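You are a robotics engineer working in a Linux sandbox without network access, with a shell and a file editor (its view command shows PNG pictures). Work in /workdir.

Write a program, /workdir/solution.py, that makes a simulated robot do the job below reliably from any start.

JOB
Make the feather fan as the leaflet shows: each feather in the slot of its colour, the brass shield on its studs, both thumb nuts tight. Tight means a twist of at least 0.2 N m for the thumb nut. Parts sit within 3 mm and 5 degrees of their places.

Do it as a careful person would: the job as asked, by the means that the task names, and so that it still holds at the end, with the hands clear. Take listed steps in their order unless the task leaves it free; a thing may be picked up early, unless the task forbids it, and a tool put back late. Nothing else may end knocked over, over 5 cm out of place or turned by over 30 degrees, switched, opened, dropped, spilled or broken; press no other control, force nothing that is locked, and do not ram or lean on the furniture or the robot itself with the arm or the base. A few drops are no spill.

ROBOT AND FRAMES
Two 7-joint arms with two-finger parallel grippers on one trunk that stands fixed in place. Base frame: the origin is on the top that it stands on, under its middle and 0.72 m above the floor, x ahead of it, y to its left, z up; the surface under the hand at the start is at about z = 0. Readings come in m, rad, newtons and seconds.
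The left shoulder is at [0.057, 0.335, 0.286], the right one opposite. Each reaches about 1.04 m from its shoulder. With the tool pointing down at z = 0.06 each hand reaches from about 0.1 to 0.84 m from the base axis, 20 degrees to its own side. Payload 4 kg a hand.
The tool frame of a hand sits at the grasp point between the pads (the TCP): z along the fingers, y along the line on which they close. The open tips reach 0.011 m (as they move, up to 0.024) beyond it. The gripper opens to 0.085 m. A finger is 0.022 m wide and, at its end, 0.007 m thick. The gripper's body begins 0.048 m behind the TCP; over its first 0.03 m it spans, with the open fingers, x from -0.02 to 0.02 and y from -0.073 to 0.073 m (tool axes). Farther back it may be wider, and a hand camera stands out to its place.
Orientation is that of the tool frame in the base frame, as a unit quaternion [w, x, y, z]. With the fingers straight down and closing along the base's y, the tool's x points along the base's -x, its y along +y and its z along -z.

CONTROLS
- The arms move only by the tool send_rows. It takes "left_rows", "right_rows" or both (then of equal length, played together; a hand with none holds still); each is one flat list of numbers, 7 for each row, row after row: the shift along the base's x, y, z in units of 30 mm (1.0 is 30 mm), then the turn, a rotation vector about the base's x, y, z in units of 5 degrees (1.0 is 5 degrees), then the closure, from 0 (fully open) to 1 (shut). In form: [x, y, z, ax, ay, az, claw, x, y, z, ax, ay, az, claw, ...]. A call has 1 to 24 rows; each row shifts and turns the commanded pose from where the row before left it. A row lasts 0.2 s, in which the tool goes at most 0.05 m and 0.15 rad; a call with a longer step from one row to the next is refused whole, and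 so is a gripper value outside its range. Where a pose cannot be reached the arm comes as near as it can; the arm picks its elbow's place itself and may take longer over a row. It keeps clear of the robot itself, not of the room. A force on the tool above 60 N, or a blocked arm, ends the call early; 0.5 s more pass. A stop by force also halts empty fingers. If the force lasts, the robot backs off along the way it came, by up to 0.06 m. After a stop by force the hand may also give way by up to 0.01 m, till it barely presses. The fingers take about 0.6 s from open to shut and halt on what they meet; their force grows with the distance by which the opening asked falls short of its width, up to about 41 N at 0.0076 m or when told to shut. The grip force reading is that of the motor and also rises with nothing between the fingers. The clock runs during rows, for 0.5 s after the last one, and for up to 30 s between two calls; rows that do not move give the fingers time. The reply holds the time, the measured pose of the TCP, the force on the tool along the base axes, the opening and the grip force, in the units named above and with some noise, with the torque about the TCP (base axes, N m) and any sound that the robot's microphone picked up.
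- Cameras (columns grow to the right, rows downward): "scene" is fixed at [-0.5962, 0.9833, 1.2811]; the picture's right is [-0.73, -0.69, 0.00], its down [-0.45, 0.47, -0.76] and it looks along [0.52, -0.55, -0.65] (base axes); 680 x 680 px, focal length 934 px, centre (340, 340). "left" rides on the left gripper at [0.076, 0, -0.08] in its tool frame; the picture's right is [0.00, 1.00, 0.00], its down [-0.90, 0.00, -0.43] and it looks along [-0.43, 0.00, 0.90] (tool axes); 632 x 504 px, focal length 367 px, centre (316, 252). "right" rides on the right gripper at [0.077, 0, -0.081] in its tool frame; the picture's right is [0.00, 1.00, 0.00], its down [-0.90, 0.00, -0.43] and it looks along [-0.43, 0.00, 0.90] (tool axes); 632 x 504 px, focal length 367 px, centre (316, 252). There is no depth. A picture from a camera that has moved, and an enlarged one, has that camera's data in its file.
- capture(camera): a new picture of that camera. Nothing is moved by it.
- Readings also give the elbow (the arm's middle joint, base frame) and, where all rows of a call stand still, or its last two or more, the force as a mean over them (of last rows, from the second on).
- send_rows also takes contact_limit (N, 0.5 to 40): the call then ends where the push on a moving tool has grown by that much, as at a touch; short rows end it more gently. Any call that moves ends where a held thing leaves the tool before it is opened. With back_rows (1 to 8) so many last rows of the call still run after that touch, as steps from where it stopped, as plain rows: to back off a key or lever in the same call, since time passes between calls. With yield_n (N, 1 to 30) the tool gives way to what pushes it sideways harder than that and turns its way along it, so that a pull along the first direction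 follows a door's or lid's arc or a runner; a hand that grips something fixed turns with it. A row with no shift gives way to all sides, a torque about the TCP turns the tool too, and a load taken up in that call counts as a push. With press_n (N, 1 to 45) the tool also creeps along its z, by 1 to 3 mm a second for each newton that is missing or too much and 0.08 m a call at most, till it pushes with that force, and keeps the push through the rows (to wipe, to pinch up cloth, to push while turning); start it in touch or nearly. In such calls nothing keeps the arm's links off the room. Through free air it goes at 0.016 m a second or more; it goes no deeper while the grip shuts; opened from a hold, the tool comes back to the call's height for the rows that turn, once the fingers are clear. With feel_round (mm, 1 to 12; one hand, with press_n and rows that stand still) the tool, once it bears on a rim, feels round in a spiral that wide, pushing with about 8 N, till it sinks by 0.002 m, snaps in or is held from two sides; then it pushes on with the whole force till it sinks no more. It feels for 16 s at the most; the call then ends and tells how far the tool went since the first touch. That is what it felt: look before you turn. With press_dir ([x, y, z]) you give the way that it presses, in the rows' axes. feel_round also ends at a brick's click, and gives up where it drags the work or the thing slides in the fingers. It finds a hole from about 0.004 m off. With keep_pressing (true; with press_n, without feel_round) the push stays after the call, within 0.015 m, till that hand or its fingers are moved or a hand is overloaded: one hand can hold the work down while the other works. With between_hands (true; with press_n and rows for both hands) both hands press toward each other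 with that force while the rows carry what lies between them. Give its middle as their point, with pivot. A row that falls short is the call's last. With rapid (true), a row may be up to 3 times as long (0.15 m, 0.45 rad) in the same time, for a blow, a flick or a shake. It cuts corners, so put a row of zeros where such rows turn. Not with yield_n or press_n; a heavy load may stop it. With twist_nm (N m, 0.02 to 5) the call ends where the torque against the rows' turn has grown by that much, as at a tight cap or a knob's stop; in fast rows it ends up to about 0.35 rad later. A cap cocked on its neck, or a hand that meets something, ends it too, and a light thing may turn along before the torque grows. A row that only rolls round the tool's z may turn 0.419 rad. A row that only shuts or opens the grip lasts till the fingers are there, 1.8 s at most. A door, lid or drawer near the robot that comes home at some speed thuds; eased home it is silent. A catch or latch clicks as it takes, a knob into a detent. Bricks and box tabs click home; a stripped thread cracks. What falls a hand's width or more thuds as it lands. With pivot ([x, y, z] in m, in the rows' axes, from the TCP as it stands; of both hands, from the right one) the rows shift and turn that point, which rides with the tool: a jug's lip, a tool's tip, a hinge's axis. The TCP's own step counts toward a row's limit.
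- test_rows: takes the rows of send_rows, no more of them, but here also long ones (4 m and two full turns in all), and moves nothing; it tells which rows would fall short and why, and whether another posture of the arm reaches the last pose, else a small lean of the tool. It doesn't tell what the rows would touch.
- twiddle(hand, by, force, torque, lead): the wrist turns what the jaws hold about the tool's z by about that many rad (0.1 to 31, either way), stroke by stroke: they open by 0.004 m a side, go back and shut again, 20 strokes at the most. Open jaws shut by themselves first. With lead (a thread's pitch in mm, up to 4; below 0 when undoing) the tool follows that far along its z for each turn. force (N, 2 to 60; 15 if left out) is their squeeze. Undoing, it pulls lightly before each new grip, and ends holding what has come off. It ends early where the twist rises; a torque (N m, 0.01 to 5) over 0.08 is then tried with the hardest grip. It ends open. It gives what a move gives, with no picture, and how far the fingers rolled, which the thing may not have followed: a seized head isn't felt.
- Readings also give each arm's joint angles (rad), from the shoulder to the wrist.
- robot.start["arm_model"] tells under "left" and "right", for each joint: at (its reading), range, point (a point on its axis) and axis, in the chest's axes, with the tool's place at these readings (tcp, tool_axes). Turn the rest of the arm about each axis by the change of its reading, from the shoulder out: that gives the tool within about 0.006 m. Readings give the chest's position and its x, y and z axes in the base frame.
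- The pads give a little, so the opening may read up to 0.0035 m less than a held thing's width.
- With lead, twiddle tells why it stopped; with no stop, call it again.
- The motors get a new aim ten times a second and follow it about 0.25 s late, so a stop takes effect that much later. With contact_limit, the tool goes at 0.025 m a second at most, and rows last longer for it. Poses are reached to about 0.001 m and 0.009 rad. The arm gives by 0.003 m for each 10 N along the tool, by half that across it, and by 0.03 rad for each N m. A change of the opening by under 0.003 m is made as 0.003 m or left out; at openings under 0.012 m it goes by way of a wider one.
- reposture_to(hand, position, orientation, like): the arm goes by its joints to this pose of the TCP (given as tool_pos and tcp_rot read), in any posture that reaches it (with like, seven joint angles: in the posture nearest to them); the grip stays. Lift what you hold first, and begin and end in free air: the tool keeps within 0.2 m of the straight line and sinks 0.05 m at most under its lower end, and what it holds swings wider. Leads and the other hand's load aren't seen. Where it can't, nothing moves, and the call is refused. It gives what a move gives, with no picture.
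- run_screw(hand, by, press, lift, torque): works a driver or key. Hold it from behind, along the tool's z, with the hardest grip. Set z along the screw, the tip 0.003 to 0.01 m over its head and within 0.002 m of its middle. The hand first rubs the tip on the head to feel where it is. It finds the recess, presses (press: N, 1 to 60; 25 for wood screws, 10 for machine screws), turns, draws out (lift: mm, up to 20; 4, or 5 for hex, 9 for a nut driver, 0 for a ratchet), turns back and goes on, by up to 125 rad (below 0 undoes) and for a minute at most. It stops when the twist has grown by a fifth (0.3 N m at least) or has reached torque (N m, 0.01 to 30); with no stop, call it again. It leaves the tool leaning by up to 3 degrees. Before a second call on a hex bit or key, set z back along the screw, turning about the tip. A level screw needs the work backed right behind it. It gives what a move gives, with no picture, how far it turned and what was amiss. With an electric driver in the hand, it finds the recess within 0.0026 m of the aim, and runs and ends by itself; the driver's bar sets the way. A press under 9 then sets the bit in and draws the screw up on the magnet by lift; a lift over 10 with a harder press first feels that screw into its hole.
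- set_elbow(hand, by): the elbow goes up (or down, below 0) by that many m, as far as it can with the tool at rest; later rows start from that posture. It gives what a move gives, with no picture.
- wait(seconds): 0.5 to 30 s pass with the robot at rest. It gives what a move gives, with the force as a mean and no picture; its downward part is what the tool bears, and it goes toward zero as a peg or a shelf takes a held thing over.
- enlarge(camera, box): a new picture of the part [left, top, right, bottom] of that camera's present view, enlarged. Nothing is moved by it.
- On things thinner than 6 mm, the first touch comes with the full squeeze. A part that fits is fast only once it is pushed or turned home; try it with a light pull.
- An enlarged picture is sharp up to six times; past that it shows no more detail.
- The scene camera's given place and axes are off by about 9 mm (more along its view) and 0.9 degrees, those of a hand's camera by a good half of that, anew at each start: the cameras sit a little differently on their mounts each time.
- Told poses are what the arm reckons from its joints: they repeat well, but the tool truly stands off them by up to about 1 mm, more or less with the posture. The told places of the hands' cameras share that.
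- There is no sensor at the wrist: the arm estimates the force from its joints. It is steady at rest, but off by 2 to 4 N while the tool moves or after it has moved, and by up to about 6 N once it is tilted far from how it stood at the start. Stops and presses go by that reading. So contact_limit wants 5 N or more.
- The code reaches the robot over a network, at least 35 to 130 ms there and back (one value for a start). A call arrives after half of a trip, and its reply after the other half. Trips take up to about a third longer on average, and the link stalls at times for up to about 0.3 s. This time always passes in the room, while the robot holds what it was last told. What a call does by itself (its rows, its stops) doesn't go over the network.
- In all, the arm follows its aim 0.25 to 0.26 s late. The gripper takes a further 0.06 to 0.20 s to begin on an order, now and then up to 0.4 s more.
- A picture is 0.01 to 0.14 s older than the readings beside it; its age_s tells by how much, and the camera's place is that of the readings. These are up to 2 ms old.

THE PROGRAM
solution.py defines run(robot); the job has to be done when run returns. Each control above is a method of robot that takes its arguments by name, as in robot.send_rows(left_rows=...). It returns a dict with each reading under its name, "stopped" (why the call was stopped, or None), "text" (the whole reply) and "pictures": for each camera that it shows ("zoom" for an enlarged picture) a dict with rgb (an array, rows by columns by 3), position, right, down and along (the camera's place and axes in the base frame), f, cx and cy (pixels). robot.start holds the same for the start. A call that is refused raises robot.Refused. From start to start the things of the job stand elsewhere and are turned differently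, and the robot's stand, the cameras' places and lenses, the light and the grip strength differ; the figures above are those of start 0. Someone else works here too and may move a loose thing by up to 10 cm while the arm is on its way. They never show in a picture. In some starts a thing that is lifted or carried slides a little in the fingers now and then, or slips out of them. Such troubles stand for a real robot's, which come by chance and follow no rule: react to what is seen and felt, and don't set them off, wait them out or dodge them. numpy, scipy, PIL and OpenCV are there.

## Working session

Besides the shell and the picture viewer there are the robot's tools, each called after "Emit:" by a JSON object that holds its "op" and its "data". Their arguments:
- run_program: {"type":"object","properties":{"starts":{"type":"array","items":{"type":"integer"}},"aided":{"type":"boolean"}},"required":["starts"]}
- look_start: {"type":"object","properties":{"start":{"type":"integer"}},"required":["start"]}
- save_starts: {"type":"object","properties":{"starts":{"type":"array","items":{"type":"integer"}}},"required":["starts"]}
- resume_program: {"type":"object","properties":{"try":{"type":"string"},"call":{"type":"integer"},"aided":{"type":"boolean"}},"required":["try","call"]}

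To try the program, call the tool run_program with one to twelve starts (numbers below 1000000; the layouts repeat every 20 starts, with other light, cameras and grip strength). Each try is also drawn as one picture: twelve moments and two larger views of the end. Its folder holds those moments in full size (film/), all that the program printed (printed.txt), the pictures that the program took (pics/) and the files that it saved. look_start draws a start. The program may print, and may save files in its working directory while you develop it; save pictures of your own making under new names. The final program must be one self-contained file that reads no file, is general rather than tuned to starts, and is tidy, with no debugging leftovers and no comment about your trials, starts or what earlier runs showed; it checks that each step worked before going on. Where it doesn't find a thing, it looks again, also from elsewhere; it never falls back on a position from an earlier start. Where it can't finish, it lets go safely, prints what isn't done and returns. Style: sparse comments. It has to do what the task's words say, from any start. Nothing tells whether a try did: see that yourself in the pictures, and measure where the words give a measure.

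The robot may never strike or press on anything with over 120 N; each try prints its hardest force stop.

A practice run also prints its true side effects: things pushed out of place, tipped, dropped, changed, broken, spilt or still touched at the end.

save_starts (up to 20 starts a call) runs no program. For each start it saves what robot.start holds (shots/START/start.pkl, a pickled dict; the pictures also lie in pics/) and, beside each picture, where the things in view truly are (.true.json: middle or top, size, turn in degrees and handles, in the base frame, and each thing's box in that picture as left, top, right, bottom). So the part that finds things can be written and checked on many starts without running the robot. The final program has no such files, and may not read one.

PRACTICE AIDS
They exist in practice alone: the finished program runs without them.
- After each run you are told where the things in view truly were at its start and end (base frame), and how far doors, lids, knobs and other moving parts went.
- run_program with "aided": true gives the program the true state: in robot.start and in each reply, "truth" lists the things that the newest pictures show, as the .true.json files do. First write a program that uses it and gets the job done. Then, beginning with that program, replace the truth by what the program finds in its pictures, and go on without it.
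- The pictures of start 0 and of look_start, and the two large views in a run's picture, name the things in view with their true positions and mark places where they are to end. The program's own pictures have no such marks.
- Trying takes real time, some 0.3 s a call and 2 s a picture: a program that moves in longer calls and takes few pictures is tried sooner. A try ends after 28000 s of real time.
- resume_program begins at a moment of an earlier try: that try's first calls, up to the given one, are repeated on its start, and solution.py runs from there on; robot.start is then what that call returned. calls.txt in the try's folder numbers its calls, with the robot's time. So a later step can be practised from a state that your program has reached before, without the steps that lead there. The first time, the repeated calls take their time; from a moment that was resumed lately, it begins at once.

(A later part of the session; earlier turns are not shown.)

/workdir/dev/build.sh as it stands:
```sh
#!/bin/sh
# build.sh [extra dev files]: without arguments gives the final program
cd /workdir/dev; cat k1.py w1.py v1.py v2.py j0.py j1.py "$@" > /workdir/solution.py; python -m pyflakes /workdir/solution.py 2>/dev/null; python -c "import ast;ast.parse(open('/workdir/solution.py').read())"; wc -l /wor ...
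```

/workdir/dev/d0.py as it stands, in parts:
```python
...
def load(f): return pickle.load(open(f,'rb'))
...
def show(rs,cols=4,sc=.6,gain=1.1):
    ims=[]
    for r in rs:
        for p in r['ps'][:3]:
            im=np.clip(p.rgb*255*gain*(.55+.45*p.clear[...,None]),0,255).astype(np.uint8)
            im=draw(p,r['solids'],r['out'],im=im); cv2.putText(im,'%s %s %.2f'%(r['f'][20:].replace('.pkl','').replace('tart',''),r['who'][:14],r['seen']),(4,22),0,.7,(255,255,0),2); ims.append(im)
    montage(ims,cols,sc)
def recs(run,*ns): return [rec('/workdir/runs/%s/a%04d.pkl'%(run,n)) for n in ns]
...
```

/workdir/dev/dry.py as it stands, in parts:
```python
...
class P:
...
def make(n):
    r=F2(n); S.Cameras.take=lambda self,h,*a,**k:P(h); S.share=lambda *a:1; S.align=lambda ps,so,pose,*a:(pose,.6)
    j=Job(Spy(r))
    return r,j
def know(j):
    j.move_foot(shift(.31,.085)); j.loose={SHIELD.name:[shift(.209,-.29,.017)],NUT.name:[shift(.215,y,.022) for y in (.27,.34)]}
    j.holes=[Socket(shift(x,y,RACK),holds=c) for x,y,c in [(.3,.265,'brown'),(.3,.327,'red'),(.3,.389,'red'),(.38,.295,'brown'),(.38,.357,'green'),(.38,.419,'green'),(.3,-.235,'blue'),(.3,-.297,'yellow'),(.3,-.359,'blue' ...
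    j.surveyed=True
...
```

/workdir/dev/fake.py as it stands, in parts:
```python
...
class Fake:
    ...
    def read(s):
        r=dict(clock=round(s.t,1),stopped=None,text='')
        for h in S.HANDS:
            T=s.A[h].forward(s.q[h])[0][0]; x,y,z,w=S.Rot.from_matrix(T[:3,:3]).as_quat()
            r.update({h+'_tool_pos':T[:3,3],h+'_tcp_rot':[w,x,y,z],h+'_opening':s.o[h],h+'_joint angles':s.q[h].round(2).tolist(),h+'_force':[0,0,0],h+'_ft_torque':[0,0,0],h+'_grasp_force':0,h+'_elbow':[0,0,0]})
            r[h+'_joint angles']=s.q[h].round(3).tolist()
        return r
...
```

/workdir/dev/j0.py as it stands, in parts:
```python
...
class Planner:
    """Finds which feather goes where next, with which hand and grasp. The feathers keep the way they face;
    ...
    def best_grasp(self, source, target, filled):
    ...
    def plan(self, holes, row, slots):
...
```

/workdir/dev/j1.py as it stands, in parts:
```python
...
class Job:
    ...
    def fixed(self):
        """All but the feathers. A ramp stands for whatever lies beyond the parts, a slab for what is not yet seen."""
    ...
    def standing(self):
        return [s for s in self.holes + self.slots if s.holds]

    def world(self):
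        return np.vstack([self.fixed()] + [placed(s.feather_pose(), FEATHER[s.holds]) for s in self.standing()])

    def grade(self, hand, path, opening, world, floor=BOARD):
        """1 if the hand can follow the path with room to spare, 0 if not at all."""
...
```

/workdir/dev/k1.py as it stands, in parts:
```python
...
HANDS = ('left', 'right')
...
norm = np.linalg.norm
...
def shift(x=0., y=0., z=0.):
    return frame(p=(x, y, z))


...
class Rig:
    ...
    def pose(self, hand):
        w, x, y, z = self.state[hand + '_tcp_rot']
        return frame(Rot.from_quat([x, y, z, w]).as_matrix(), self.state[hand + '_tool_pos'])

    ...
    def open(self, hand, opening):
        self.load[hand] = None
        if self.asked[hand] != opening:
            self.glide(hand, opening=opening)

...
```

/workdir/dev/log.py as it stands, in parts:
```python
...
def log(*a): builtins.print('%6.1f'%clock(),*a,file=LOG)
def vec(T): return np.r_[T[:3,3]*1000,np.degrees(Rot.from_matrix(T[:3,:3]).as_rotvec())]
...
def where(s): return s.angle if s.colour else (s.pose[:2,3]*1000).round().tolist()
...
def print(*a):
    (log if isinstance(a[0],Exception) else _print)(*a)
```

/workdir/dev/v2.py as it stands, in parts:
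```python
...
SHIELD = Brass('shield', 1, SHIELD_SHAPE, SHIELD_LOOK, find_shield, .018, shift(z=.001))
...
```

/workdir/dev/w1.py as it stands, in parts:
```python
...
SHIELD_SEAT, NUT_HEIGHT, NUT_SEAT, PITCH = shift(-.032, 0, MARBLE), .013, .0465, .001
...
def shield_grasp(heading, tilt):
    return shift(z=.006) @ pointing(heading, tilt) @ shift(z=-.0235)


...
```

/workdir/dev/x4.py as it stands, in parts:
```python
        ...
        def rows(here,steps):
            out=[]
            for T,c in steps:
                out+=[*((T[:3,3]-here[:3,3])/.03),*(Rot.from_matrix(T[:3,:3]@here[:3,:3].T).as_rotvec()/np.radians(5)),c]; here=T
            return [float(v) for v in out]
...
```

```bash
cd /workdir; cd dev; cat d0.py; cat lg.py; cat dry2.py; cat fake.py; cat c30.py; cat c29.py; ls /workdir; ls /workdir/tries* 2>/dev/null | tail -30
```

```text
import os; os.environ['OMP_NUM_THREADS']='1';os.environ['OPENBLAS_NUM_THREADS']='1'
import pickle,glob,sys,time
def use(*fs):
    for f in fs: exec(compile(open('/workdir/dev/'+f).read(),f,'exec'),globals())
use('k1.py','w1.py')
np.set_printoptions(precision=3,suppress=True,linewidth=200)
def load(f): return pickle.load(open(f,'rb'))
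def files(p): return sorted(glob.glob('/workdir/runs/'+p))
def montage(ims,cols,sc=1):
    ims=[cv2.resize(i,(int(632*sc),int(504*sc)),interpolation=cv2.INTER_AREA) for i in ims]
    while len(ims)%cols: ims.append(ims[0]*0)
    cv2.imwrite('/workdir/pics/m.png',np.vstack([np.hstack(ims[i:i+cols]) for i in range(0,len(ims),cols)])[...,::-1])
use('v1.py','v2.py')
from functools import cache
@cache
def cast_of(d,h):
    fs=sorted(glob.glob(d+'/shot_*survey_'+h+'.pkl')) or sorted(glob.glob(d+'/shot_*lying*.pkl'))
    return colour_cast(load(fs[0])['pic']['rgb'])
def pic(f,mount=np.eye(4)):
    s=load(f); h=s['cam']; T=s['tool'][h]
    p=Picture(s['pic'],h,mount,cast_of(os.path.dirname(f),h)).hide(fingers(s['opening'][h]),T); p.s=s; p.tool=T; return p
def draw(p,solids,pose,col=(0,255,255),im=None,gain=1.4):
    im=np.clip(p.rgb*255*gain,0,255).astype(np.uint8) if im is None else im
    for u in p.project(p.outline(solids,pose)[0]): cv2.circle(im,tuple((u*16).astype(int)),20,col,-1,cv2.LINE_AA,4)
    return im
def vec(T): return np.r_[T[:3,3]*1000,np.degrees(Rot.from_matrix(T[:3,:3]).as_rotvec())]
def rec(f):
    r=load(f); ps=[]
    for d in r['ps']:
        p=Picture.__new__(Picture); p.rgb=np.float32(cv2.imdecode(d['jpg'],1))/220; p.clear=cv2.imdecode(d['clear'],0); p.maps={}
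        for k in ('pose','told','f','centre','hand'): setattr(p,k,d[k])
        ps.append(p)
    r['ps']=ps; r['solids']=[Solid(*s) for s in r['solids']]; r['f']=f; return r
def show(rs,cols=4,sc=.6,gain=1.1):
    ims=[]
    for r in rs:
        for p in r['ps'][:3]:
            im=np.clip(p.rgb*255*gain*(.55+.45*p.clear[...,None]),0,255).astype(np.uint8)
            im=draw(p,r['solids'],r['out'],im=im); cv2.putText(im,'%s %s %.2f'%(r['f'][20:].replace('.pkl','').replace('tart',''),r['who'][:14],r['seen']),(4,22),0,.7,(255,255,0),2); ims.append(im)
    montage(ims,cols,sc)
def recs(run,*ns): return [rec('/workdir/runs/%s/a%04d.pkl'%(run,n)) for n in ns]
import json
def survey_pics(run):
    """the six survey pictures of a run, with the mounts from its log"""
    import re
    line=[l for l in open('/workdir/runs/%s/log.txt'%run) if 'SURVEY' in l][0]
    ms=[np.array([float(v) for v in a.split(',')]) for a in re.findall(r'array\(\[([^\]]*)\]\)',line)[:2]]
    M={h:nudge(np.r_[m[:3]/1000,np.radians(m[3:])]) for h,m in zip(HANDS,ms)}; ps=[]; cast={}
    for f in [f for f in files(run+'/pics/*.png') if '000_' not in f][:6]:
        d=json.load(open(f[:-3]+'json')); d['rgb']=cv2.imread(f)[...,::-1]; h=f[:-4].split('_')[-1]
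        cast.setdefault(h,colour_cast(d['rgb'])); p=Picture(d,h,M[h],cast[h]); p.hide(fingers(.085),p.told@inv(CAMERA)); ps.append(p)
    return ps
def hsv_at(p,pts):
    i=p.pixels(pts); ok=p.clear[i]>0
    if ok.sum()<len(pts)/2: return None
    return np.median(cv2.cvtColor(p.rgb[i][ok][None],cv2.COLOR_RGB2HSV)[0],0).round(2).tolist()
def zoomed(p,solids,pose,gain=1.1):
    im=np.clip(p.rgb*255*gain*(.55+.45*p.clear[...,None]),0,255).astype(np.uint8)
    return draw(p,solids,pose,im=im) if solids else im
import sys,re
run,a,b=sys.argv[1],float(sys.argv[2]),float(sys.argv[3]); skip=sys.argv[4] if len(sys.argv)>4 else 'xxxx'
for l in open('/workdir/runs/%s/log.txt'%run):
    l=re.sub(' +',' ',l.strip()).replace("{'contact_limit': ",'L').replace('} stopped in','').replace('true-est ','').replace('[ ','[')
    try: t=float(l.split()[0])
    except: t=a
    if a<=t<=b and not re.search(skip,l): print(l[:170])
"""smoke test of a dev build: dry2.py START"""
import sys
exec(open('/workdir/dev/dry.py').read().split("if __name__")[0])
r,j=make(0); S.START=int(sys.argv[1])
S.Job.survey=lambda self:know(self); S.Job.sight_dots=lambda self,*a:(self.foot,.5)
def rec(self,colour):
    h=[h for h in self.holes if not h.holds][0]; h.holds=colour
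S.Job.recover=rec
F2.capture=lambda s,**k:{'truth':[]}
S.run(r); print(open('/tmp/f/log.txt').read()[-1500:])
"""Kinematic stand-in for the robot, to dry-run motion code offline."""
import os; os.environ['OMP_NUM_THREADS']='1';os.environ['OPENBLAS_NUM_THREADS']='1'
import sys,pickle,numpy as np
sys.path.insert(0,'/workdir'); import solution as S
class Fake:
    class Refused(Exception): pass
    def __init__(s,n):
        s.start=pickle.load(open(f'/workdir/shots/{n}/start.pkl','rb')); s.A={h:S.Arm(s.start,h) for h in S.HANDS}
        s.q={h:np.array(s.start[h+'_joint angles']) for h in S.HANDS}; s.o={h:.085 for h in S.HANDS}; s.t=0; s.ease=9
    def read(s):
        r=dict(clock=round(s.t,1),stopped=None,text='')
        for h in S.HANDS:
            T=s.A[h].forward(s.q[h])[0][0]; x,y,z,w=S.Rot.from_matrix(T[:3,:3]).as_quat()
            r.update({h+'_tool_pos':T[:3,3],h+'_tcp_rot':[w,x,y,z],h+'_opening':s.o[h],h+'_joint angles':s.q[h].round(2).tolist(),h+'_force':[0,0,0],h+'_ft_torque':[0,0,0],h+'_grasp_force':0,h+'_elbow':[0,0,0]})
            r[h+'_joint angles']=s.q[h].round(3).tolist()
        return r
    def reposture_to(s,hand,position,orientation,like):
        s.t+=np.abs(like-s.q[hand]).max()/.33+.5; s.q[hand]=np.array(like); return s.read()
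    def send_rows(s,**k):
        for h in S.HANDS:
            for r in np.reshape(k.get(h+'_rows',[]),(-1,7)):
                T=s.A[h].forward(s.q[h])[0][0]; T[:3,3]+=r[:3]*.03; T[:3,:3]=S.Rot.from_rotvec(r[3:6]*np.radians(5)).as_matrix()@T[:3,:3]
                s.q[h]=s.A[h].inverse(T,s.q[h])[0][0]; s.o[h]=max(.012,.085*(1-r[6])); s.t+=.2
                if s.A[h].ease(s.q[h])<.6: print('LOW EASE',h,s.q[h].round(2))
        s.t+=.6
        if k.get('feel_round'):
            T=s.A[h].forward(s.q[h])[0][0]; T[2,3]-=.0105; s.q[h]=s.A[h].inverse(T,s.q[h])[0][0]
        return s.read()
    def wait(s,seconds): s.t+=seconds; return s.read()
    def capture(s,**k): return dict(pictures={'x':None})
    enlarge=capture
if __name__=='__main__':
    os.makedirs('/tmp/f',exist_ok=True); os.chdir('/tmp/f'); S.run(Fake(int(sys.argv[1])))
exec(open('d0.py').read())
import re
def ex(run,t):
    n=None
    for l in open('/workdir/runs/%s/log.txt'%run):
        m=re.search(r'([\d.]+) +align (\d+) examine',l)
        if m and float(m[1])<=t: n=int(m[2])
    return recs(run,n)[0]
if __name__=='__main__':
    rs=[ex('023_start46',702),ex('023_start43',464),ex('023_start47',1990),ex('023_start48',537)]
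    show(rs,3,.72)
exec(open('d0.py').read())
import re
H=np.array([(.3,.265),(.3,.327),(.3,.389),(.38,.295),(.38,.357),(.38,.419),(.3,-.235),(.3,-.297),(.3,-.359),(.38,-.265),(.38,-.327)])
out=[]
for f in files('019*/log.txt')+files('02[013]*/log.txt'):
    for m in re.finditer(r'align (\d+) sight_collar<transfer ([\d.]+)',open(f).read()):
        q=rec(os.path.dirname(f)+'/a%04d.pkl'%int(m[1])); col=q['solids'][0].paint
        if q['spread'][0]<2: continue
        res=[]
        for look,spread in (([COLLAR[col]],(3,3,.5,0,0,0)),([COLLAR[col],COLLAR[col],VANE[col]],(3,3,.5,1,1,0))):
            pose,seen=align(q['ps'],look,q['pose'],spread,q['pose']@shift(z=-.005)); c=apply(pose,.015*Z)[:2]; e=c-H[norm(H-c,axis=1).argmin()]; res.append(np.r_[seen,e*1000])
        out.append(res)
        if min(res[0][0],res[1][0])<.22 or np.abs(res[1][1:]).max()>2.2: print(q['f'][14:],col,*res)
out=np.array(out)
for k in (0,1): print(np.percentile(out[:,k],[0,1,5,50,95,99,100],axis=0).T)
dev
pics
runs
shots
solution.py
start0
```

```bash
cd /workdir/dev; cat dry.py; ls /workdir/runs | tail -40; du -sh /workdir/runs; df -h /workdir | tail -1
```

```text
"""Dry run of the motions with ideal perception."""
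import os; os.environ['OMP_NUM_THREADS']='1';os.environ['OPENBLAS_NUM_THREADS']='1'
import sys,time,numpy as np
os.makedirs('/tmp/f',exist_ok=True); os.chdir('/tmp/f')
sys.path[:0]=['/workdir','/workdir/dev']; import solution as S; from fake import Fake
from solution import *
class F2(Fake):
    want=.0117
    def send_rows(s,**k):
        r=Fake.send_rows(s,**k)
        for h in HANDS:
            if h+'_rows' in k: s.o[h]=max(.085*(1-k[h+'_rows'][-1]),s.want if k[h+'_rows'][-1]==1 else 0)
        return s.read()
class P:
    def __init__(s,h): s.hand=h
    def hide(s,*a): return s
def make(n):
    r=F2(n); S.Cameras.take=lambda self,h,*a,**k:P(h); S.share=lambda *a:1; S.align=lambda ps,so,pose,*a:(pose,.6)
    j=Job(Spy(r))
    return r,j
def know(j):
    j.move_foot(shift(.31,.085)); j.loose={SHIELD.name:[shift(.209,-.29,.017)],NUT.name:[shift(.215,y,.022) for y in (.27,.34)]}
    j.holes=[Socket(shift(x,y,RACK),holds=c) for x,y,c in [(.3,.265,'brown'),(.3,.327,'red'),(.3,.389,'red'),(.38,.295,'brown'),(.38,.357,'green'),(.38,.419,'green'),(.3,-.235,'blue'),(.3,-.297,'yellow'),(.3,-.359,'blue'),(.38,-.265,'yellow'),(.38,-.327,'white')]]
    j.surveyed=True
if __name__=='__main__':
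    r,j=make(int(sys.argv[1])); t=time.time()
    print([len(j.look_over(*o)) for o in OVERVIEWS],r.t)
    top=np.array([.337,.085,.075])
    for h in HANDS: print(h,[len(list(j.views(h,[(top,*v,.27)],.2))) for v in ((0,-22),(0,12),(-50,0),(50,0),(-90,0),(90,0))],r.t)
    know(j)
    for row in j.rows: j.fill(row); print(r.t,time.time()-t)
    r.want=.018; j.fit_shield(); r.want=.0254; j.sight_nut=lambda *a:0.
    for n in (0,1): j.start_nut(n); j.tighten()
    j.withdraw(); print(r.t,time.time()-t)
    import resource; print('MB',resource.getrusage(resource.RUSAGE_SELF).ru_maxrss/1000)
019_start26
019_start27
019_start28
020_start30
020_start31
020_start32
020_start33
020_start34
020_start35
021_start36
021_start37
021_start38
021_start39
021_start40
021_start41
021_start42
022_start43
022_start44
022_start45
022_start46
022_start47
022_start48
022_start49
022_start50
022_start51
022_start52
022_start53
022_start54
023_start43
023_start44
023_start45
023_start46
023_start47
023_start48
023_start49
023_start50
023_start51
023_start52
023_start53
023_start54
4.9G	/workdir/runs
/dev/vda        252G  6.4G   75G   8% /
```

View /workdir/start0/pics/000_scene.png

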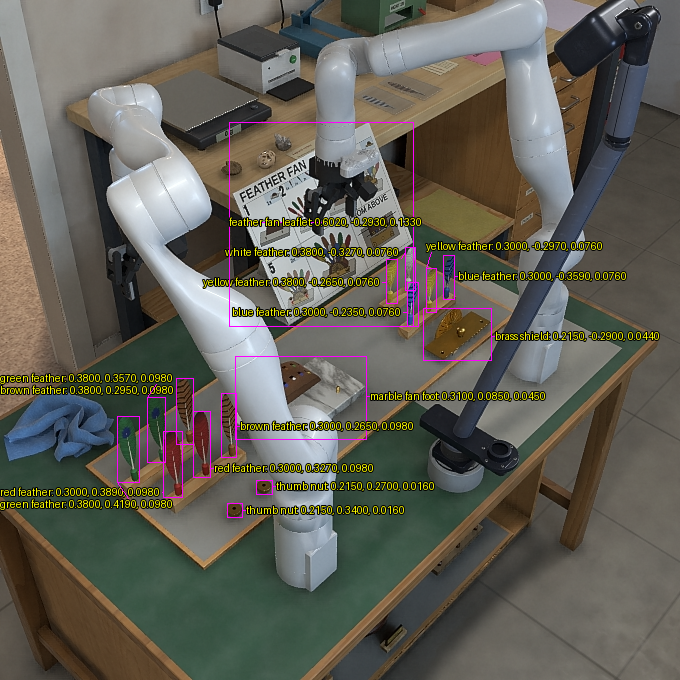

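```bash
cd /workdir/dev; cp j1.py old/j1_023.py; cp k1.py old/k1_023.py; cp v2.py old/v2_023.py; cp j0.py old/j0_023.py; ./build.sh log.py
cat > c31.py <<'E'
exec(open('/workdir/dev/dry.py').read().split("if __name__")[0])
r,j=make(0); know(j)
# each slot as the last of its row
for ri,row in enumerate(j.rows):
    for last in row:
        for s in j.slots: s.holds=s.colour if (s in j.rows[0] or ri==1) else None
        last.holds=None
        know(j)
        for s in j.slots: pass
        for h in j.holes:
            if ri==1 or h.pose[1,3]>0: h.holds=None
        t=time.time(); P=Planner(j.rig,j.fixed(),j.parked); out=[]
        for h in (j.holes[0],j.holes[3],j.holes[6],j.holes[9]):
            if h.holds: continue
            filled={s:s.holds for s in j.standing()}; filled[h]=last.colour
            c,w=P.best_grasp(h,last,filled); out.append((round(c,2),w))
        print(ri,last.angle,out,round(time.time()-t,1))
E
python c31.py; for r in 44 48; do grep -n "examined\|ODD" /workdir/runs/023_start$r/log.txt | tail -3 | cut -c1-260; done
```

```text
1587 /workdir/solution.py
0 -40 [(inf, None), (inf, None)] 0.4
0 -24 [(np.float64(5.19), ('right', (15, 30))), (inf, None)] 0.4
0 -8 [(np.float64(3.71), ('right', (15, 35))), (np.float64(3.72), ('left', (165, 35)))] 0.7
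0 8 [(np.float64(3.71), ('right', (15, 35))), (np.float64(3.72), ('left', (165, 35)))] 0.8
0 24 [(inf, None), (np.float64(3.74), ('left', (195, 35)))] 0.5
0 40 [(np.float64(3.17), ('left', (195, 30))), (np.float64(3.17), ('left', (195, 30)))] 0.5
1 -32 [(inf, None), (inf, None), (np.float64(5.03), ('left', (15, 22))), (np.float64(2.39), ('left', (15, 22)))] 1.3
1 -16 [(np.float64(3.71), ('right', (15, 35))), (inf, None), (np.float64(7.99), ('left', (-15, 30))), (np.float64(4.9), ('left', (15, 30)))] 1.0
1 0 [(np.float64(3.71), ('right', (15, 35))), (inf, None), (np.float64(4.89), ('left', (-15, 30))), (np.float64(4.89), ('left', (-15, 30)))] 1.2
1 16 [(np.float64(8.0), ('right', (15, 30))), (inf, None), (inf, None), (inf, None)] 1.0
1 32 [(inf, None), (inf, None), (inf, None), (inf, None)] 1.6
171: 540.5    examined [341.7 336.1  15.4  64.1  66.5 -87.2] true-est [ 0.8 -0.3  0.5] yaw -10.0 tilt 81
179: 555.3    ODD [('red feather', [0.332, 0.27, 0.025], -10.0, 81), ('feather board', [0.33, 0.0, 0.016], -90.0, 0)]
192: 609.6    examined [341.8 336.3  14.3  64.2  66.2 -87. ] true-est [-0.2 -0.6  0.9] yaw -10.0 tilt 81
320: 912.7    examined [354.2 374.1  16.5 -77.7  30.3  27.5] true-est [ 1.1  0.7 -1.2] yaw -13.0 tilt 83
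329: 932.8    ODD [('blue feather', [0.358, 0.417, 0.021], -13.0, 83), ('feather board', [0.33, 0.0, 0.016], -90.0, 0)]
341: 980.8    examined [354.4 373.6  14.9 -31.2  95.  107.8] true-est [-0.2 -0.8 -0.5] yaw -13.0 tilt 83
```

```bash
cd /workdir/dev; cat > c31.py <<'E'
exec(open('/workdir/dev/dry.py').read().split("if __name__")[0])
r,j=make(0); know(j)
for ri,row in enumerate(j.rows):
    for last in row:
        for s in j.slots: s.holds=s.colour if (s in j.rows[0] or ri==1) else None
        last.holds=None
        know(j)
        for h in j.holes:
            if ri==1 or h.pose[1,3]>0: h.holds=None
        t=time.time(); P=Planner(j.rig,j.fixed(),j.parked); out=[]
        for k,h in enumerate(j.holes):
            if h.holds: continue
            filled={s:s.holds for s in j.standing()}; filled[h]=last.colour
            c,w=P.best_grasp(h,last,filled); out.append('%d:%.1f'%(k,c)+(' %s%d/%d'%(w[0][0],*w[1]) if w else ''))
        print(ri,last.angle,*out,sep='  ')
for s in j.slots: s.holds=None
know(j)
for row in j.rows:
    P=Planner(j.rig,j.fixed(),j.parked)
    for a,b,h,g in P.plan(j.holes,row,j.slots):
        c=P.best_grasp(a,b,{s:s.holds for s in j.standing()})[0]
        print(a.holds,S.where(a),S.where(b),h,g,round(c,2)); b.holds,a.holds=a.holds,None
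E
python c31.py
```

```text
Traceback (most recent call last):
  File "/workdir/dev/c31.py", line 15, in <module>
    print(ri,last.angle,*out,sep='  ')
    ~~~~~^^^^^^^^^^^^^^^^^^^^^^^^^^^^^
TypeError: print() got an unexpected keyword argument 'sep'
```

```bash
cd /workdir/dev; sed -i "s/print(ri,last.angle,\*out,sep='  ')/print(ri,last.angle,'  '.join(out))/" c31.py; python c31.py
```

```text
0 -40 0:inf  1:inf  2:inf  3:inf  4:inf  5:inf
0 -24 0:5.2 r15/30  1:inf  2:inf  3:inf  4:5.2 r15/30  5:inf
0 -8 0:3.7 r15/35  1:3.7 l165/35  2:3.7 l165/35  3:3.7 l165/35  4:3.7 l165/35  5:3.7 l165/35
0 8 0:3.7 r15/35  1:3.7 l165/35  2:3.7 l165/35  3:3.7 l165/35  4:3.7 l165/35  5:3.7 l165/35
0 24 0:inf  1:3.7 l195/35  2:3.7 l195/35  3:3.7 l195/35  4:3.7 l195/35  5:3.7 l195/35
0 40 0:3.2 l195/30  1:3.2 l195/30  2:3.2 l195/30  3:3.2 l195/30  4:3.2 l195/30  5:3.2 l195/30
1 -32 0:inf  1:inf  2:inf  3:inf  4:inf  5:inf  6:5.0 l15/22  7:inf  8:inf  9:2.4 l15/22  10:inf
1 -16 0:3.7 r15/35  1:inf  2:inf  3:inf  4:4.9 r15/30  5:inf  6:8.0 l-15/30  7:inf  8:inf  9:4.9 l15/30  10:8.0 l-15/30
1 0 0:3.7 r15/35  1:inf  2:inf  3:inf  4:4.9 r15/30  5:inf  6:4.9 l-15/30  7:inf  8:inf  9:4.9 l-15/30  10:4.9 l-15/30
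1 16 0:8.0 r15/30  1:inf  2:inf  3:inf  4:8.0 r15/30  5:inf  6:inf  7:inf  8:inf  9:inf  10:inf
1 32 0:inf  1:inf  2:inf  3:inf  4:inf  5:inf  6:inf  7:inf  8:inf  9:inf  10:inf
red [300.0, 389.0] -40 left (-75, 42) 0.25
green [380.0, 357.0] -24 left (195, 30) 0.17
brown [380.0, 295.0] -8 left (195, 30) 0.03
brown [300.0, 265.0] 8 left (195, 30) 0.03
green [380.0, 419.0] 24 left (-105, 42) 0.24
red [300.0, 327.0] 40 left (195, 30) 3.17
yellow [380.0, -265.0] [380.0, 419.0] left (-105, 42) 0.24
yellow [380.0, 419.0] 32 right (45, 35) 0.29
blue [300.0, -235.0] [380.0, 357.0] left (195, 30) 0.03
blue [380.0, 357.0] 16 right (15, 25) 0.05
yellow [300.0, -297.0] -32 left (-45, 35) 0.28
white [380.0, -327.0] [380.0, -265.0] right (165, 30) 0.02
white [380.0, -265.0] 0 left (15, 25) 0.05
blue [300.0, -359.0] [300.0, 265.0] left (-105, 42) 0.24
blue [300.0, 265.0] -16 right (15, 35) 3.71
```

```bash
cd /workdir/dev; for r in 51 52 53 54; do echo == $r; python lg.py 023_start$r 0 9999 'align|search|route|let_go|follow_foot|SURVEY|END|# fit|# start|share' | awk '{k=$0; sub(/^[0-9.]+ /,"",k); if(!(k in s)){s[k]=1; print}}' | cut -c1-230 | head -14; grep ODD /workdir/runs/023_start$r/log.txt | tail -1 | cut -c1-400; done
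```

```text
== 51
0.0 /workdir/runs/023_start51
134.5 fetched shield left (-30, 8) 0.0179
136.7 @@ FORCED DROP at [229.3 -131.5 110.1 2.3 0.7 -7. ]
139.9 MISHAP go the part slipped in the left hand [0.0, 0.0852]
139.9 the part slipped in the left hand
160.6 ODD [('brass shield', [0.233, -0.129, 0.036], -97.0, 0), ('thumb nut', [0.215, 0.27, 0.016], -90.0, 0), ('thumb nut', [0.215, 0.34, 0.016], -90.0, 0), ('feather boa
203.2 fetched shield left (-15, 8) 0.0172
205.3 @@ FORCED DROP at [258.7 -40.3 97.2 -0.9 0.7 -2.5]
229.2 ODD [('brass shield', [0.26, -0.045, 0.057], -95.0, 16), ('thumb nut', [0.215, 0.27, 0.016], -90.0, 0), ('thumb nut', [0.215, 0.34, 0.016], -90.0, 0), ('feather boa
273.5 stop L6 row 6 ( F [1.1, -1.1, -3.9] o 0.0172
275.3 stop {'feel_round': 4 row 2 (left hand): it sank and bears again, or is held from two sides; the comm F [-1.2, -0.8, -3.2] o 0.0172
281.2 felt [279.8 85.5 32.5 -1.1 -1.3 0.1]
281.2 stop L7 row 2 ( F [-1.4, -0.9, -4.2] o 0.0172
322.4 fetched thumb nut right (60, 8) 0.0252
 438.0    ODD [('brass shield', [0.285, 0.086, 0.058], -90.0, 0), ('thumb nut', [0.267, 0.051, 0.041], -73.0, 0), ('thumb nut', [0.26, 0.224, 0.016], -81.0, 0), ('feather board', [0.33, 0.0, 0.016], -90.0, 0)]
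== 52
0.0 /workdir/runs/023_start52
136.0 fetched shield left (-30, 8) 0.0181
138.8 @@ FORCED DROP at [238.3 -29.3 106.9 1.8 1.8 -5. ]
142.0 MISHAP go the part slipped in the left hand [0.0, 0.0851]
142.0 the part slipped in the left hand
162.3 ODD [('brass shield', [0.244, -0.035, 0.059], -93.0, 17), ('thumb nut', [0.215, 0.27, 0.016], -90.0, 0), ('thumb nut', [0.215, 0.34, 0.016], -90.0, 0), ('feather bo
198.0 fetched shield left (30, 8) 0.0181
199.0 @@ FORCED DROP at [263.9 8.7 122.6 15.8 -0.7 -1.8]
219.4 ODD [('brass shield', [0.268, -0.002, 0.069], -103.0, 18), ('thumb nut', [0.215, 0.27, 0.016], -90.0, 0), ('thumb nut', [0.215, 0.34, 0.016], -90.0, 0), ('feather b
227.1 MISHAP fetch the shield lies out of reach [0.0159, 0.0851]
227.1 the shield lies out of reach
244.6 real 275
 236.1    ODD [('brass shield', [0.268, -0.002, 0.069], -103.0, 18), ('thumb nut', [0.215, 0.27, 0.016], -90.0, 0), ('thumb nut', [0.215, 0.34, 0.016], -90.0, 0), ('feather board', [0.33, 0.0, 0.016], -90.0, 0)]
== 53
0.0 /workdir/runs/023_start53
135.2 fetched shield left (-30, 8) 0.018
139.4 @@ FORCED DROP at [252.1 19.4 101.7 1.2 2. -2.5]
142.7 MISHAP go the part slipped in the left hand [0.0, 0.0852]
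142.7 the part slipped in the left hand
163.6 ODD [('brass shield', [0.214, 0.023, 0.045], -90.0, 28), ('thumb nut', [0.215, 0.27, 0.016], -90.0, 0), ('thumb nut', [0.215, 0.34, 0.016], -90.0, 0), ('feather boa
271.2 MISHAP fetch a shield is not to be found [0.0161, 0.0852]
271.2 a shield is not to be found
315.8 MISHAP fetch the shield lies out of reach [0.0161, 0.0852]
315.8 the shield lies out of reach
349.1 real 367
 341.0    ODD [('brass shield', [0.214, 0.023, 0.045], -90.0, 28), ('thumb nut', [0.215, 0.27, 0.016], -90.0, 0), ('thumb nut', [0.215, 0.34, 0.016], -90.0, 0), ('feather board', [0.33, 0.0, 0.016], -90.0, 0)]
== 54
0.0 /workdir/runs/023_start54
135.1 fetched shield left (-30, 8) 0.0179
137.9 @@ FORCED DROP at [236.1 -53.8 107. 2.8 2.2 -5.7]
141.1 MISHAP go the part slipped in the left hand [0.0, 0.0853]
141.1 the part slipped in the left hand
161.2 ODD [('brass shield', [0.144, -0.04, 0.007], -104.0, 142), ('thumb nut', [0.215, 0.27, 0.016], -90.0, 0), ('thumb nut', [0.215, 0.34, 0.016], -90.0, 0), ('feather b
201.0 MISHAP fetch the shield is not where it was [0.0603, 0.0853]
201.0 the shield is not where it was
537.5 real 565
 491.1    ODD [('brass shield', [0.144, -0.04, 0.007], -104.0, 142), ('thumb nut', [0.215, 0.27, 0.016], -90.0, 0), ('thumb nut', [0.215, 0.34, 0.016], -90.0, 0), ('feather board', [0.33, 0.0, 0.016], -90.0, 0)]
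```

```bash
cd /workdir/dev; cat > c32.py <<'E'
exec(open('/workdir/dev/dry.py').read().split("if __name__")[0])
import pickle,re,glob
r,j=make(0); know(j)
for s in j.slots: s.holds=s.colour
for h in j.holes: h.holds=None
seat=j.foot@SHIELD_SEAT
placing=lambda grasp:[shift(z=z)@seat@grasp for z in (.03,.02,0)]
def table(pose,tilts=(0,8,16,28),heads=range(-165,180,30),op=.04):
    j.loose[SHIELD.name]=[pose]; world=j.world()
    inward=.06*(j.foot[:2,3]-pose[:2,3])/max(norm(j.foot[:2,3]-pose[:2,3]),.2)
    ap=lambda T:[shift(*inward,.07)@T,shift(z=.03)@T,T]
    for hand in HANDS:
        for tilt in tilts:
            o=[]
            for h in heads:
                g=shield_grasp(h,tilt); a=j.grade(hand,ap(pose@g),op,world)
                if a: o.append('%d:%.1f/%.1f'%(h,a,j.grade(hand,placing(g),op,world)))
            print(' ',hand,tilt,*o)
print('std'); table(shift(.209,-.29,.017),heads=[-75,-45,-30,-15,15,45,75])
for run in (52,53):
    n=[int(m[1]) for m in re.finditer(r'align (\d+) seek',open('/workdir/runs/023_start%d/log.txt'%run).read())][-1]
    q=pickle.load(open('/workdir/runs/023_start%d/a%04d.pkl'%(run,n),'rb')); print(run,n,S.vec(q['out']),q['seen']); table(q['out'])
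E
python c32.py; grep -h "seek" /workdir/runs/023_start5[234]/log.txt | cut -c1-200 | sed -n 1,60p | grep -v "seek<survey" | head -40
```

```text
std
  left 0 -30:0.9/0.0 -15:0.6/0.0 15:1.0/0.0
  left 8 -30:1.0/1.0
  left 16 -45:0.2/0.3
  left 28 -45:0.2/0.0
  right 0
  right 8
  right 16
  right 28
52 23 [265.4  10.   19.6  -0.7   6.6 -14. ] 0.3091975
  left 0
  left 8
  left 16
  left 28
  right 0
  right 8
  right 16
  right 28
53 20 [222.6  19.5  13.9   0.3 -13.8  -0.2] 0.32982302
  left 0 -165:1.0/0.0 165:1.0/0.0
  left 8 -165:1.0/0.0 165:1.0/0.0
  left 16
  left 28
  right 0 -165:1.0/0.0 165:1.0/0.0
  right 8 -165:1.0/0.0 165:1.0/0.0
  right 16
  right 28
  97.9    search find_shield<seek brass [('0.95', 209, -289, 19), ('0.72', 201, -290, 16)]
  97.9    search find_nuts<seek brass [('0.91', 215, 270, 23), ('0.90', 215, 339, 24), ('0.63', 202, -358, 22), ('0.55', 529, -406, 48)]
 170.3    search find_shield<seek brass [('0.90', 240, -25, 29), ('0.68', 242, -26, 8)]
 170.3    align 19 seek<fetch 0.56 [-0.6 -0.3  3.7  2.8  0.4  1.3]
 227.1    search find_shield<seek brass [('0.75', 265, 8, 18), ('0.74', 266, 12, 40)]
 227.1    align 23 seek<fetch 0.31 [ 0.2  1.9  1.7 -0.   0.2 -0.4]
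  97.0    search find_shield<seek brass [('0.88', 209, -290, 18), ('0.71', 221, -291, 17)]
  97.0    search find_nuts<seek brass [('0.90', 215, 270, 23), ('0.90', 215, 340, 23), ('0.57', 203, -221, 23), ('0.57', 203, -359, 23)]
 185.5    search find_shield<seek brass [('0.58', 223, 23, 19), ('0.58', 233, 25, 24)]
 240.2    search find_shield<seek brass [('0.56', 216, 26, 18), ('0.56', 222, 36, 5)]
 271.2    search find_shield<seek brass [('0.69', 221, 17, 10), ('0.61', 231, 13, 8)]
 315.8    search find_shield<seek brass [('0.77', 223, 18, 13), ('0.55', 223, -4, 12)]
 315.8    align 20 seek<fetch 0.33 [-0.1  1.9  1.3  0.4 -0.2  1. ]
  97.3    search find_shield<seek brass [('0.95', 210, -289, 19), ('0.74', 222, -292, 18)]
  97.3    search find_nuts<seek brass [('0.96', 216, 270, 21), ('0.94', 216, 340, 22), ('0.68', 204, -358, 21), ('0.60', 203, -221, 23)]
 169.3    search find_shield<seek brass [('0.73', 163, -43, 15), ('0.67', 151, -41, 7)]
 169.3    align 19 seek<fetch 0.29 [ 1.8  0.4 -2.   0.4 -0.1 -0.4]
 182.5    search find_shield<seek brass [('0.96', 162, -43, 19), ('0.78', 153, -42, 29)]
 182.5    align 20 seek<fetch 0.35 [ 0.1  0.9 -1.3 -0.2 -0.1  0.7]
 223.6    search find_shield<seek brass [('0.75', 252, 262, 6), ('0.72', 252, 272, 13)]
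 223.6    align 23 seek<fetch 0.16 [-0.7  0.2 -2.1 -0.8  0.   0. ]
 223.6    align 24 seek<fetch 0.12 [-0.5 -1.3  0.1  0.4 -0.3  0.1]
 237.5    search find_shield<seek brass [('0.94', 161, -43, 19), ('0.78', 154, -42, 30)]
 237.5    align 25 seek<fetch 0.30 [-1.6  0.9 -0.5 -0.4  0.   1.3]
 237.5    align 26 seek<fetch 0.33 [-0.6  0.7 -0.5  0.3  0.1  1.1]
 285.1    search find_shield<seek brass [('0.69', 251, 274, 7), ('0.69', 251, 263, 8)]
 298.8    search find_shield<seek brass [('0.95', 164, -44, 24), ('0.77', 153, -42, 31)]
 298.8    align 29 seek<fetch 0.31 [-0.3 -0.9  0.7 -0.2 -0.3  1.2]
 338.5    search find_shield<seek brass [('0.74', 252, 274, 7), ('0.73', 252, 264, 6)]
 338.5    align 32 seek<fetch 0.13 [ 0.7  0.2 -1.3  0.2 -0.1 -0.3]
 338.5    align 33 seek<fetch 0.16 [-0.2  0.1 -1.2 -0.3  0.1  0. ]
 352.2    search find_shield<seek brass [('0.96', 165, -45, 25), ('0.77', 149, -38, 16)]
 352.2    align 34 seek<fetch 0.32 [ 0.5 -0.3 -0.7 -0.3 -0.4  1. ]
 391.8    search find_shield<seek brass [('0.74', 251, 273, 17), ('0.73', 252, 266, 6)]
 391.8    align 37 seek<fetch 0.12 [ 0.2 -0.3 -0.7  0.3 -0.  -0.5]
 391.8    align 38 seek<fetch 0.16 [-0.3 -0.1 -2.  -0.5  0.1  0.1]
 405.4    search find_shield<seek brass [('0.94', 163, -43, 20), ('0.78', 149, -37, 18)]
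 405.4    align 39 seek<fetch 0.31 [ 0.   1.  -1.1 -0.6 -0.3  0.6]
 445.3    search find_shield<seek brass [('0.78', 251, 262, 8), ('0.76', 252, 274, 7)]
 445.3    align 42 seek<fetch 0.15 [-0.6  0.4 -1.4 -0.7 -0.  -0.1]
```

```bash
cd /workdir/dev; grep -h "align.*seek<fetch" /workdir/runs/023_start51/log.txt | head; cat > c33.py <<'E'
exec(open('d0.py').read())
rs=recs('023_start51',23)+recs('023_start52',23)+recs('023_start53',20)+recs('023_start54',20)
show(rs,3,.72)
E
python c33.py
```

```text
 169.8    align 19 seek<fetch 0.56 [-0.6  0.2  0.  -0.4  1.2  0.2]
 237.2    align 23 seek<fetch 0.54 [-0.1  0.4  4.5  2.1  1.6  0.4]
 398.5    align 37 seek<fetch 0.44 [ 0.2  0.2 -0.6 -0.1 -0.   0. ]
```

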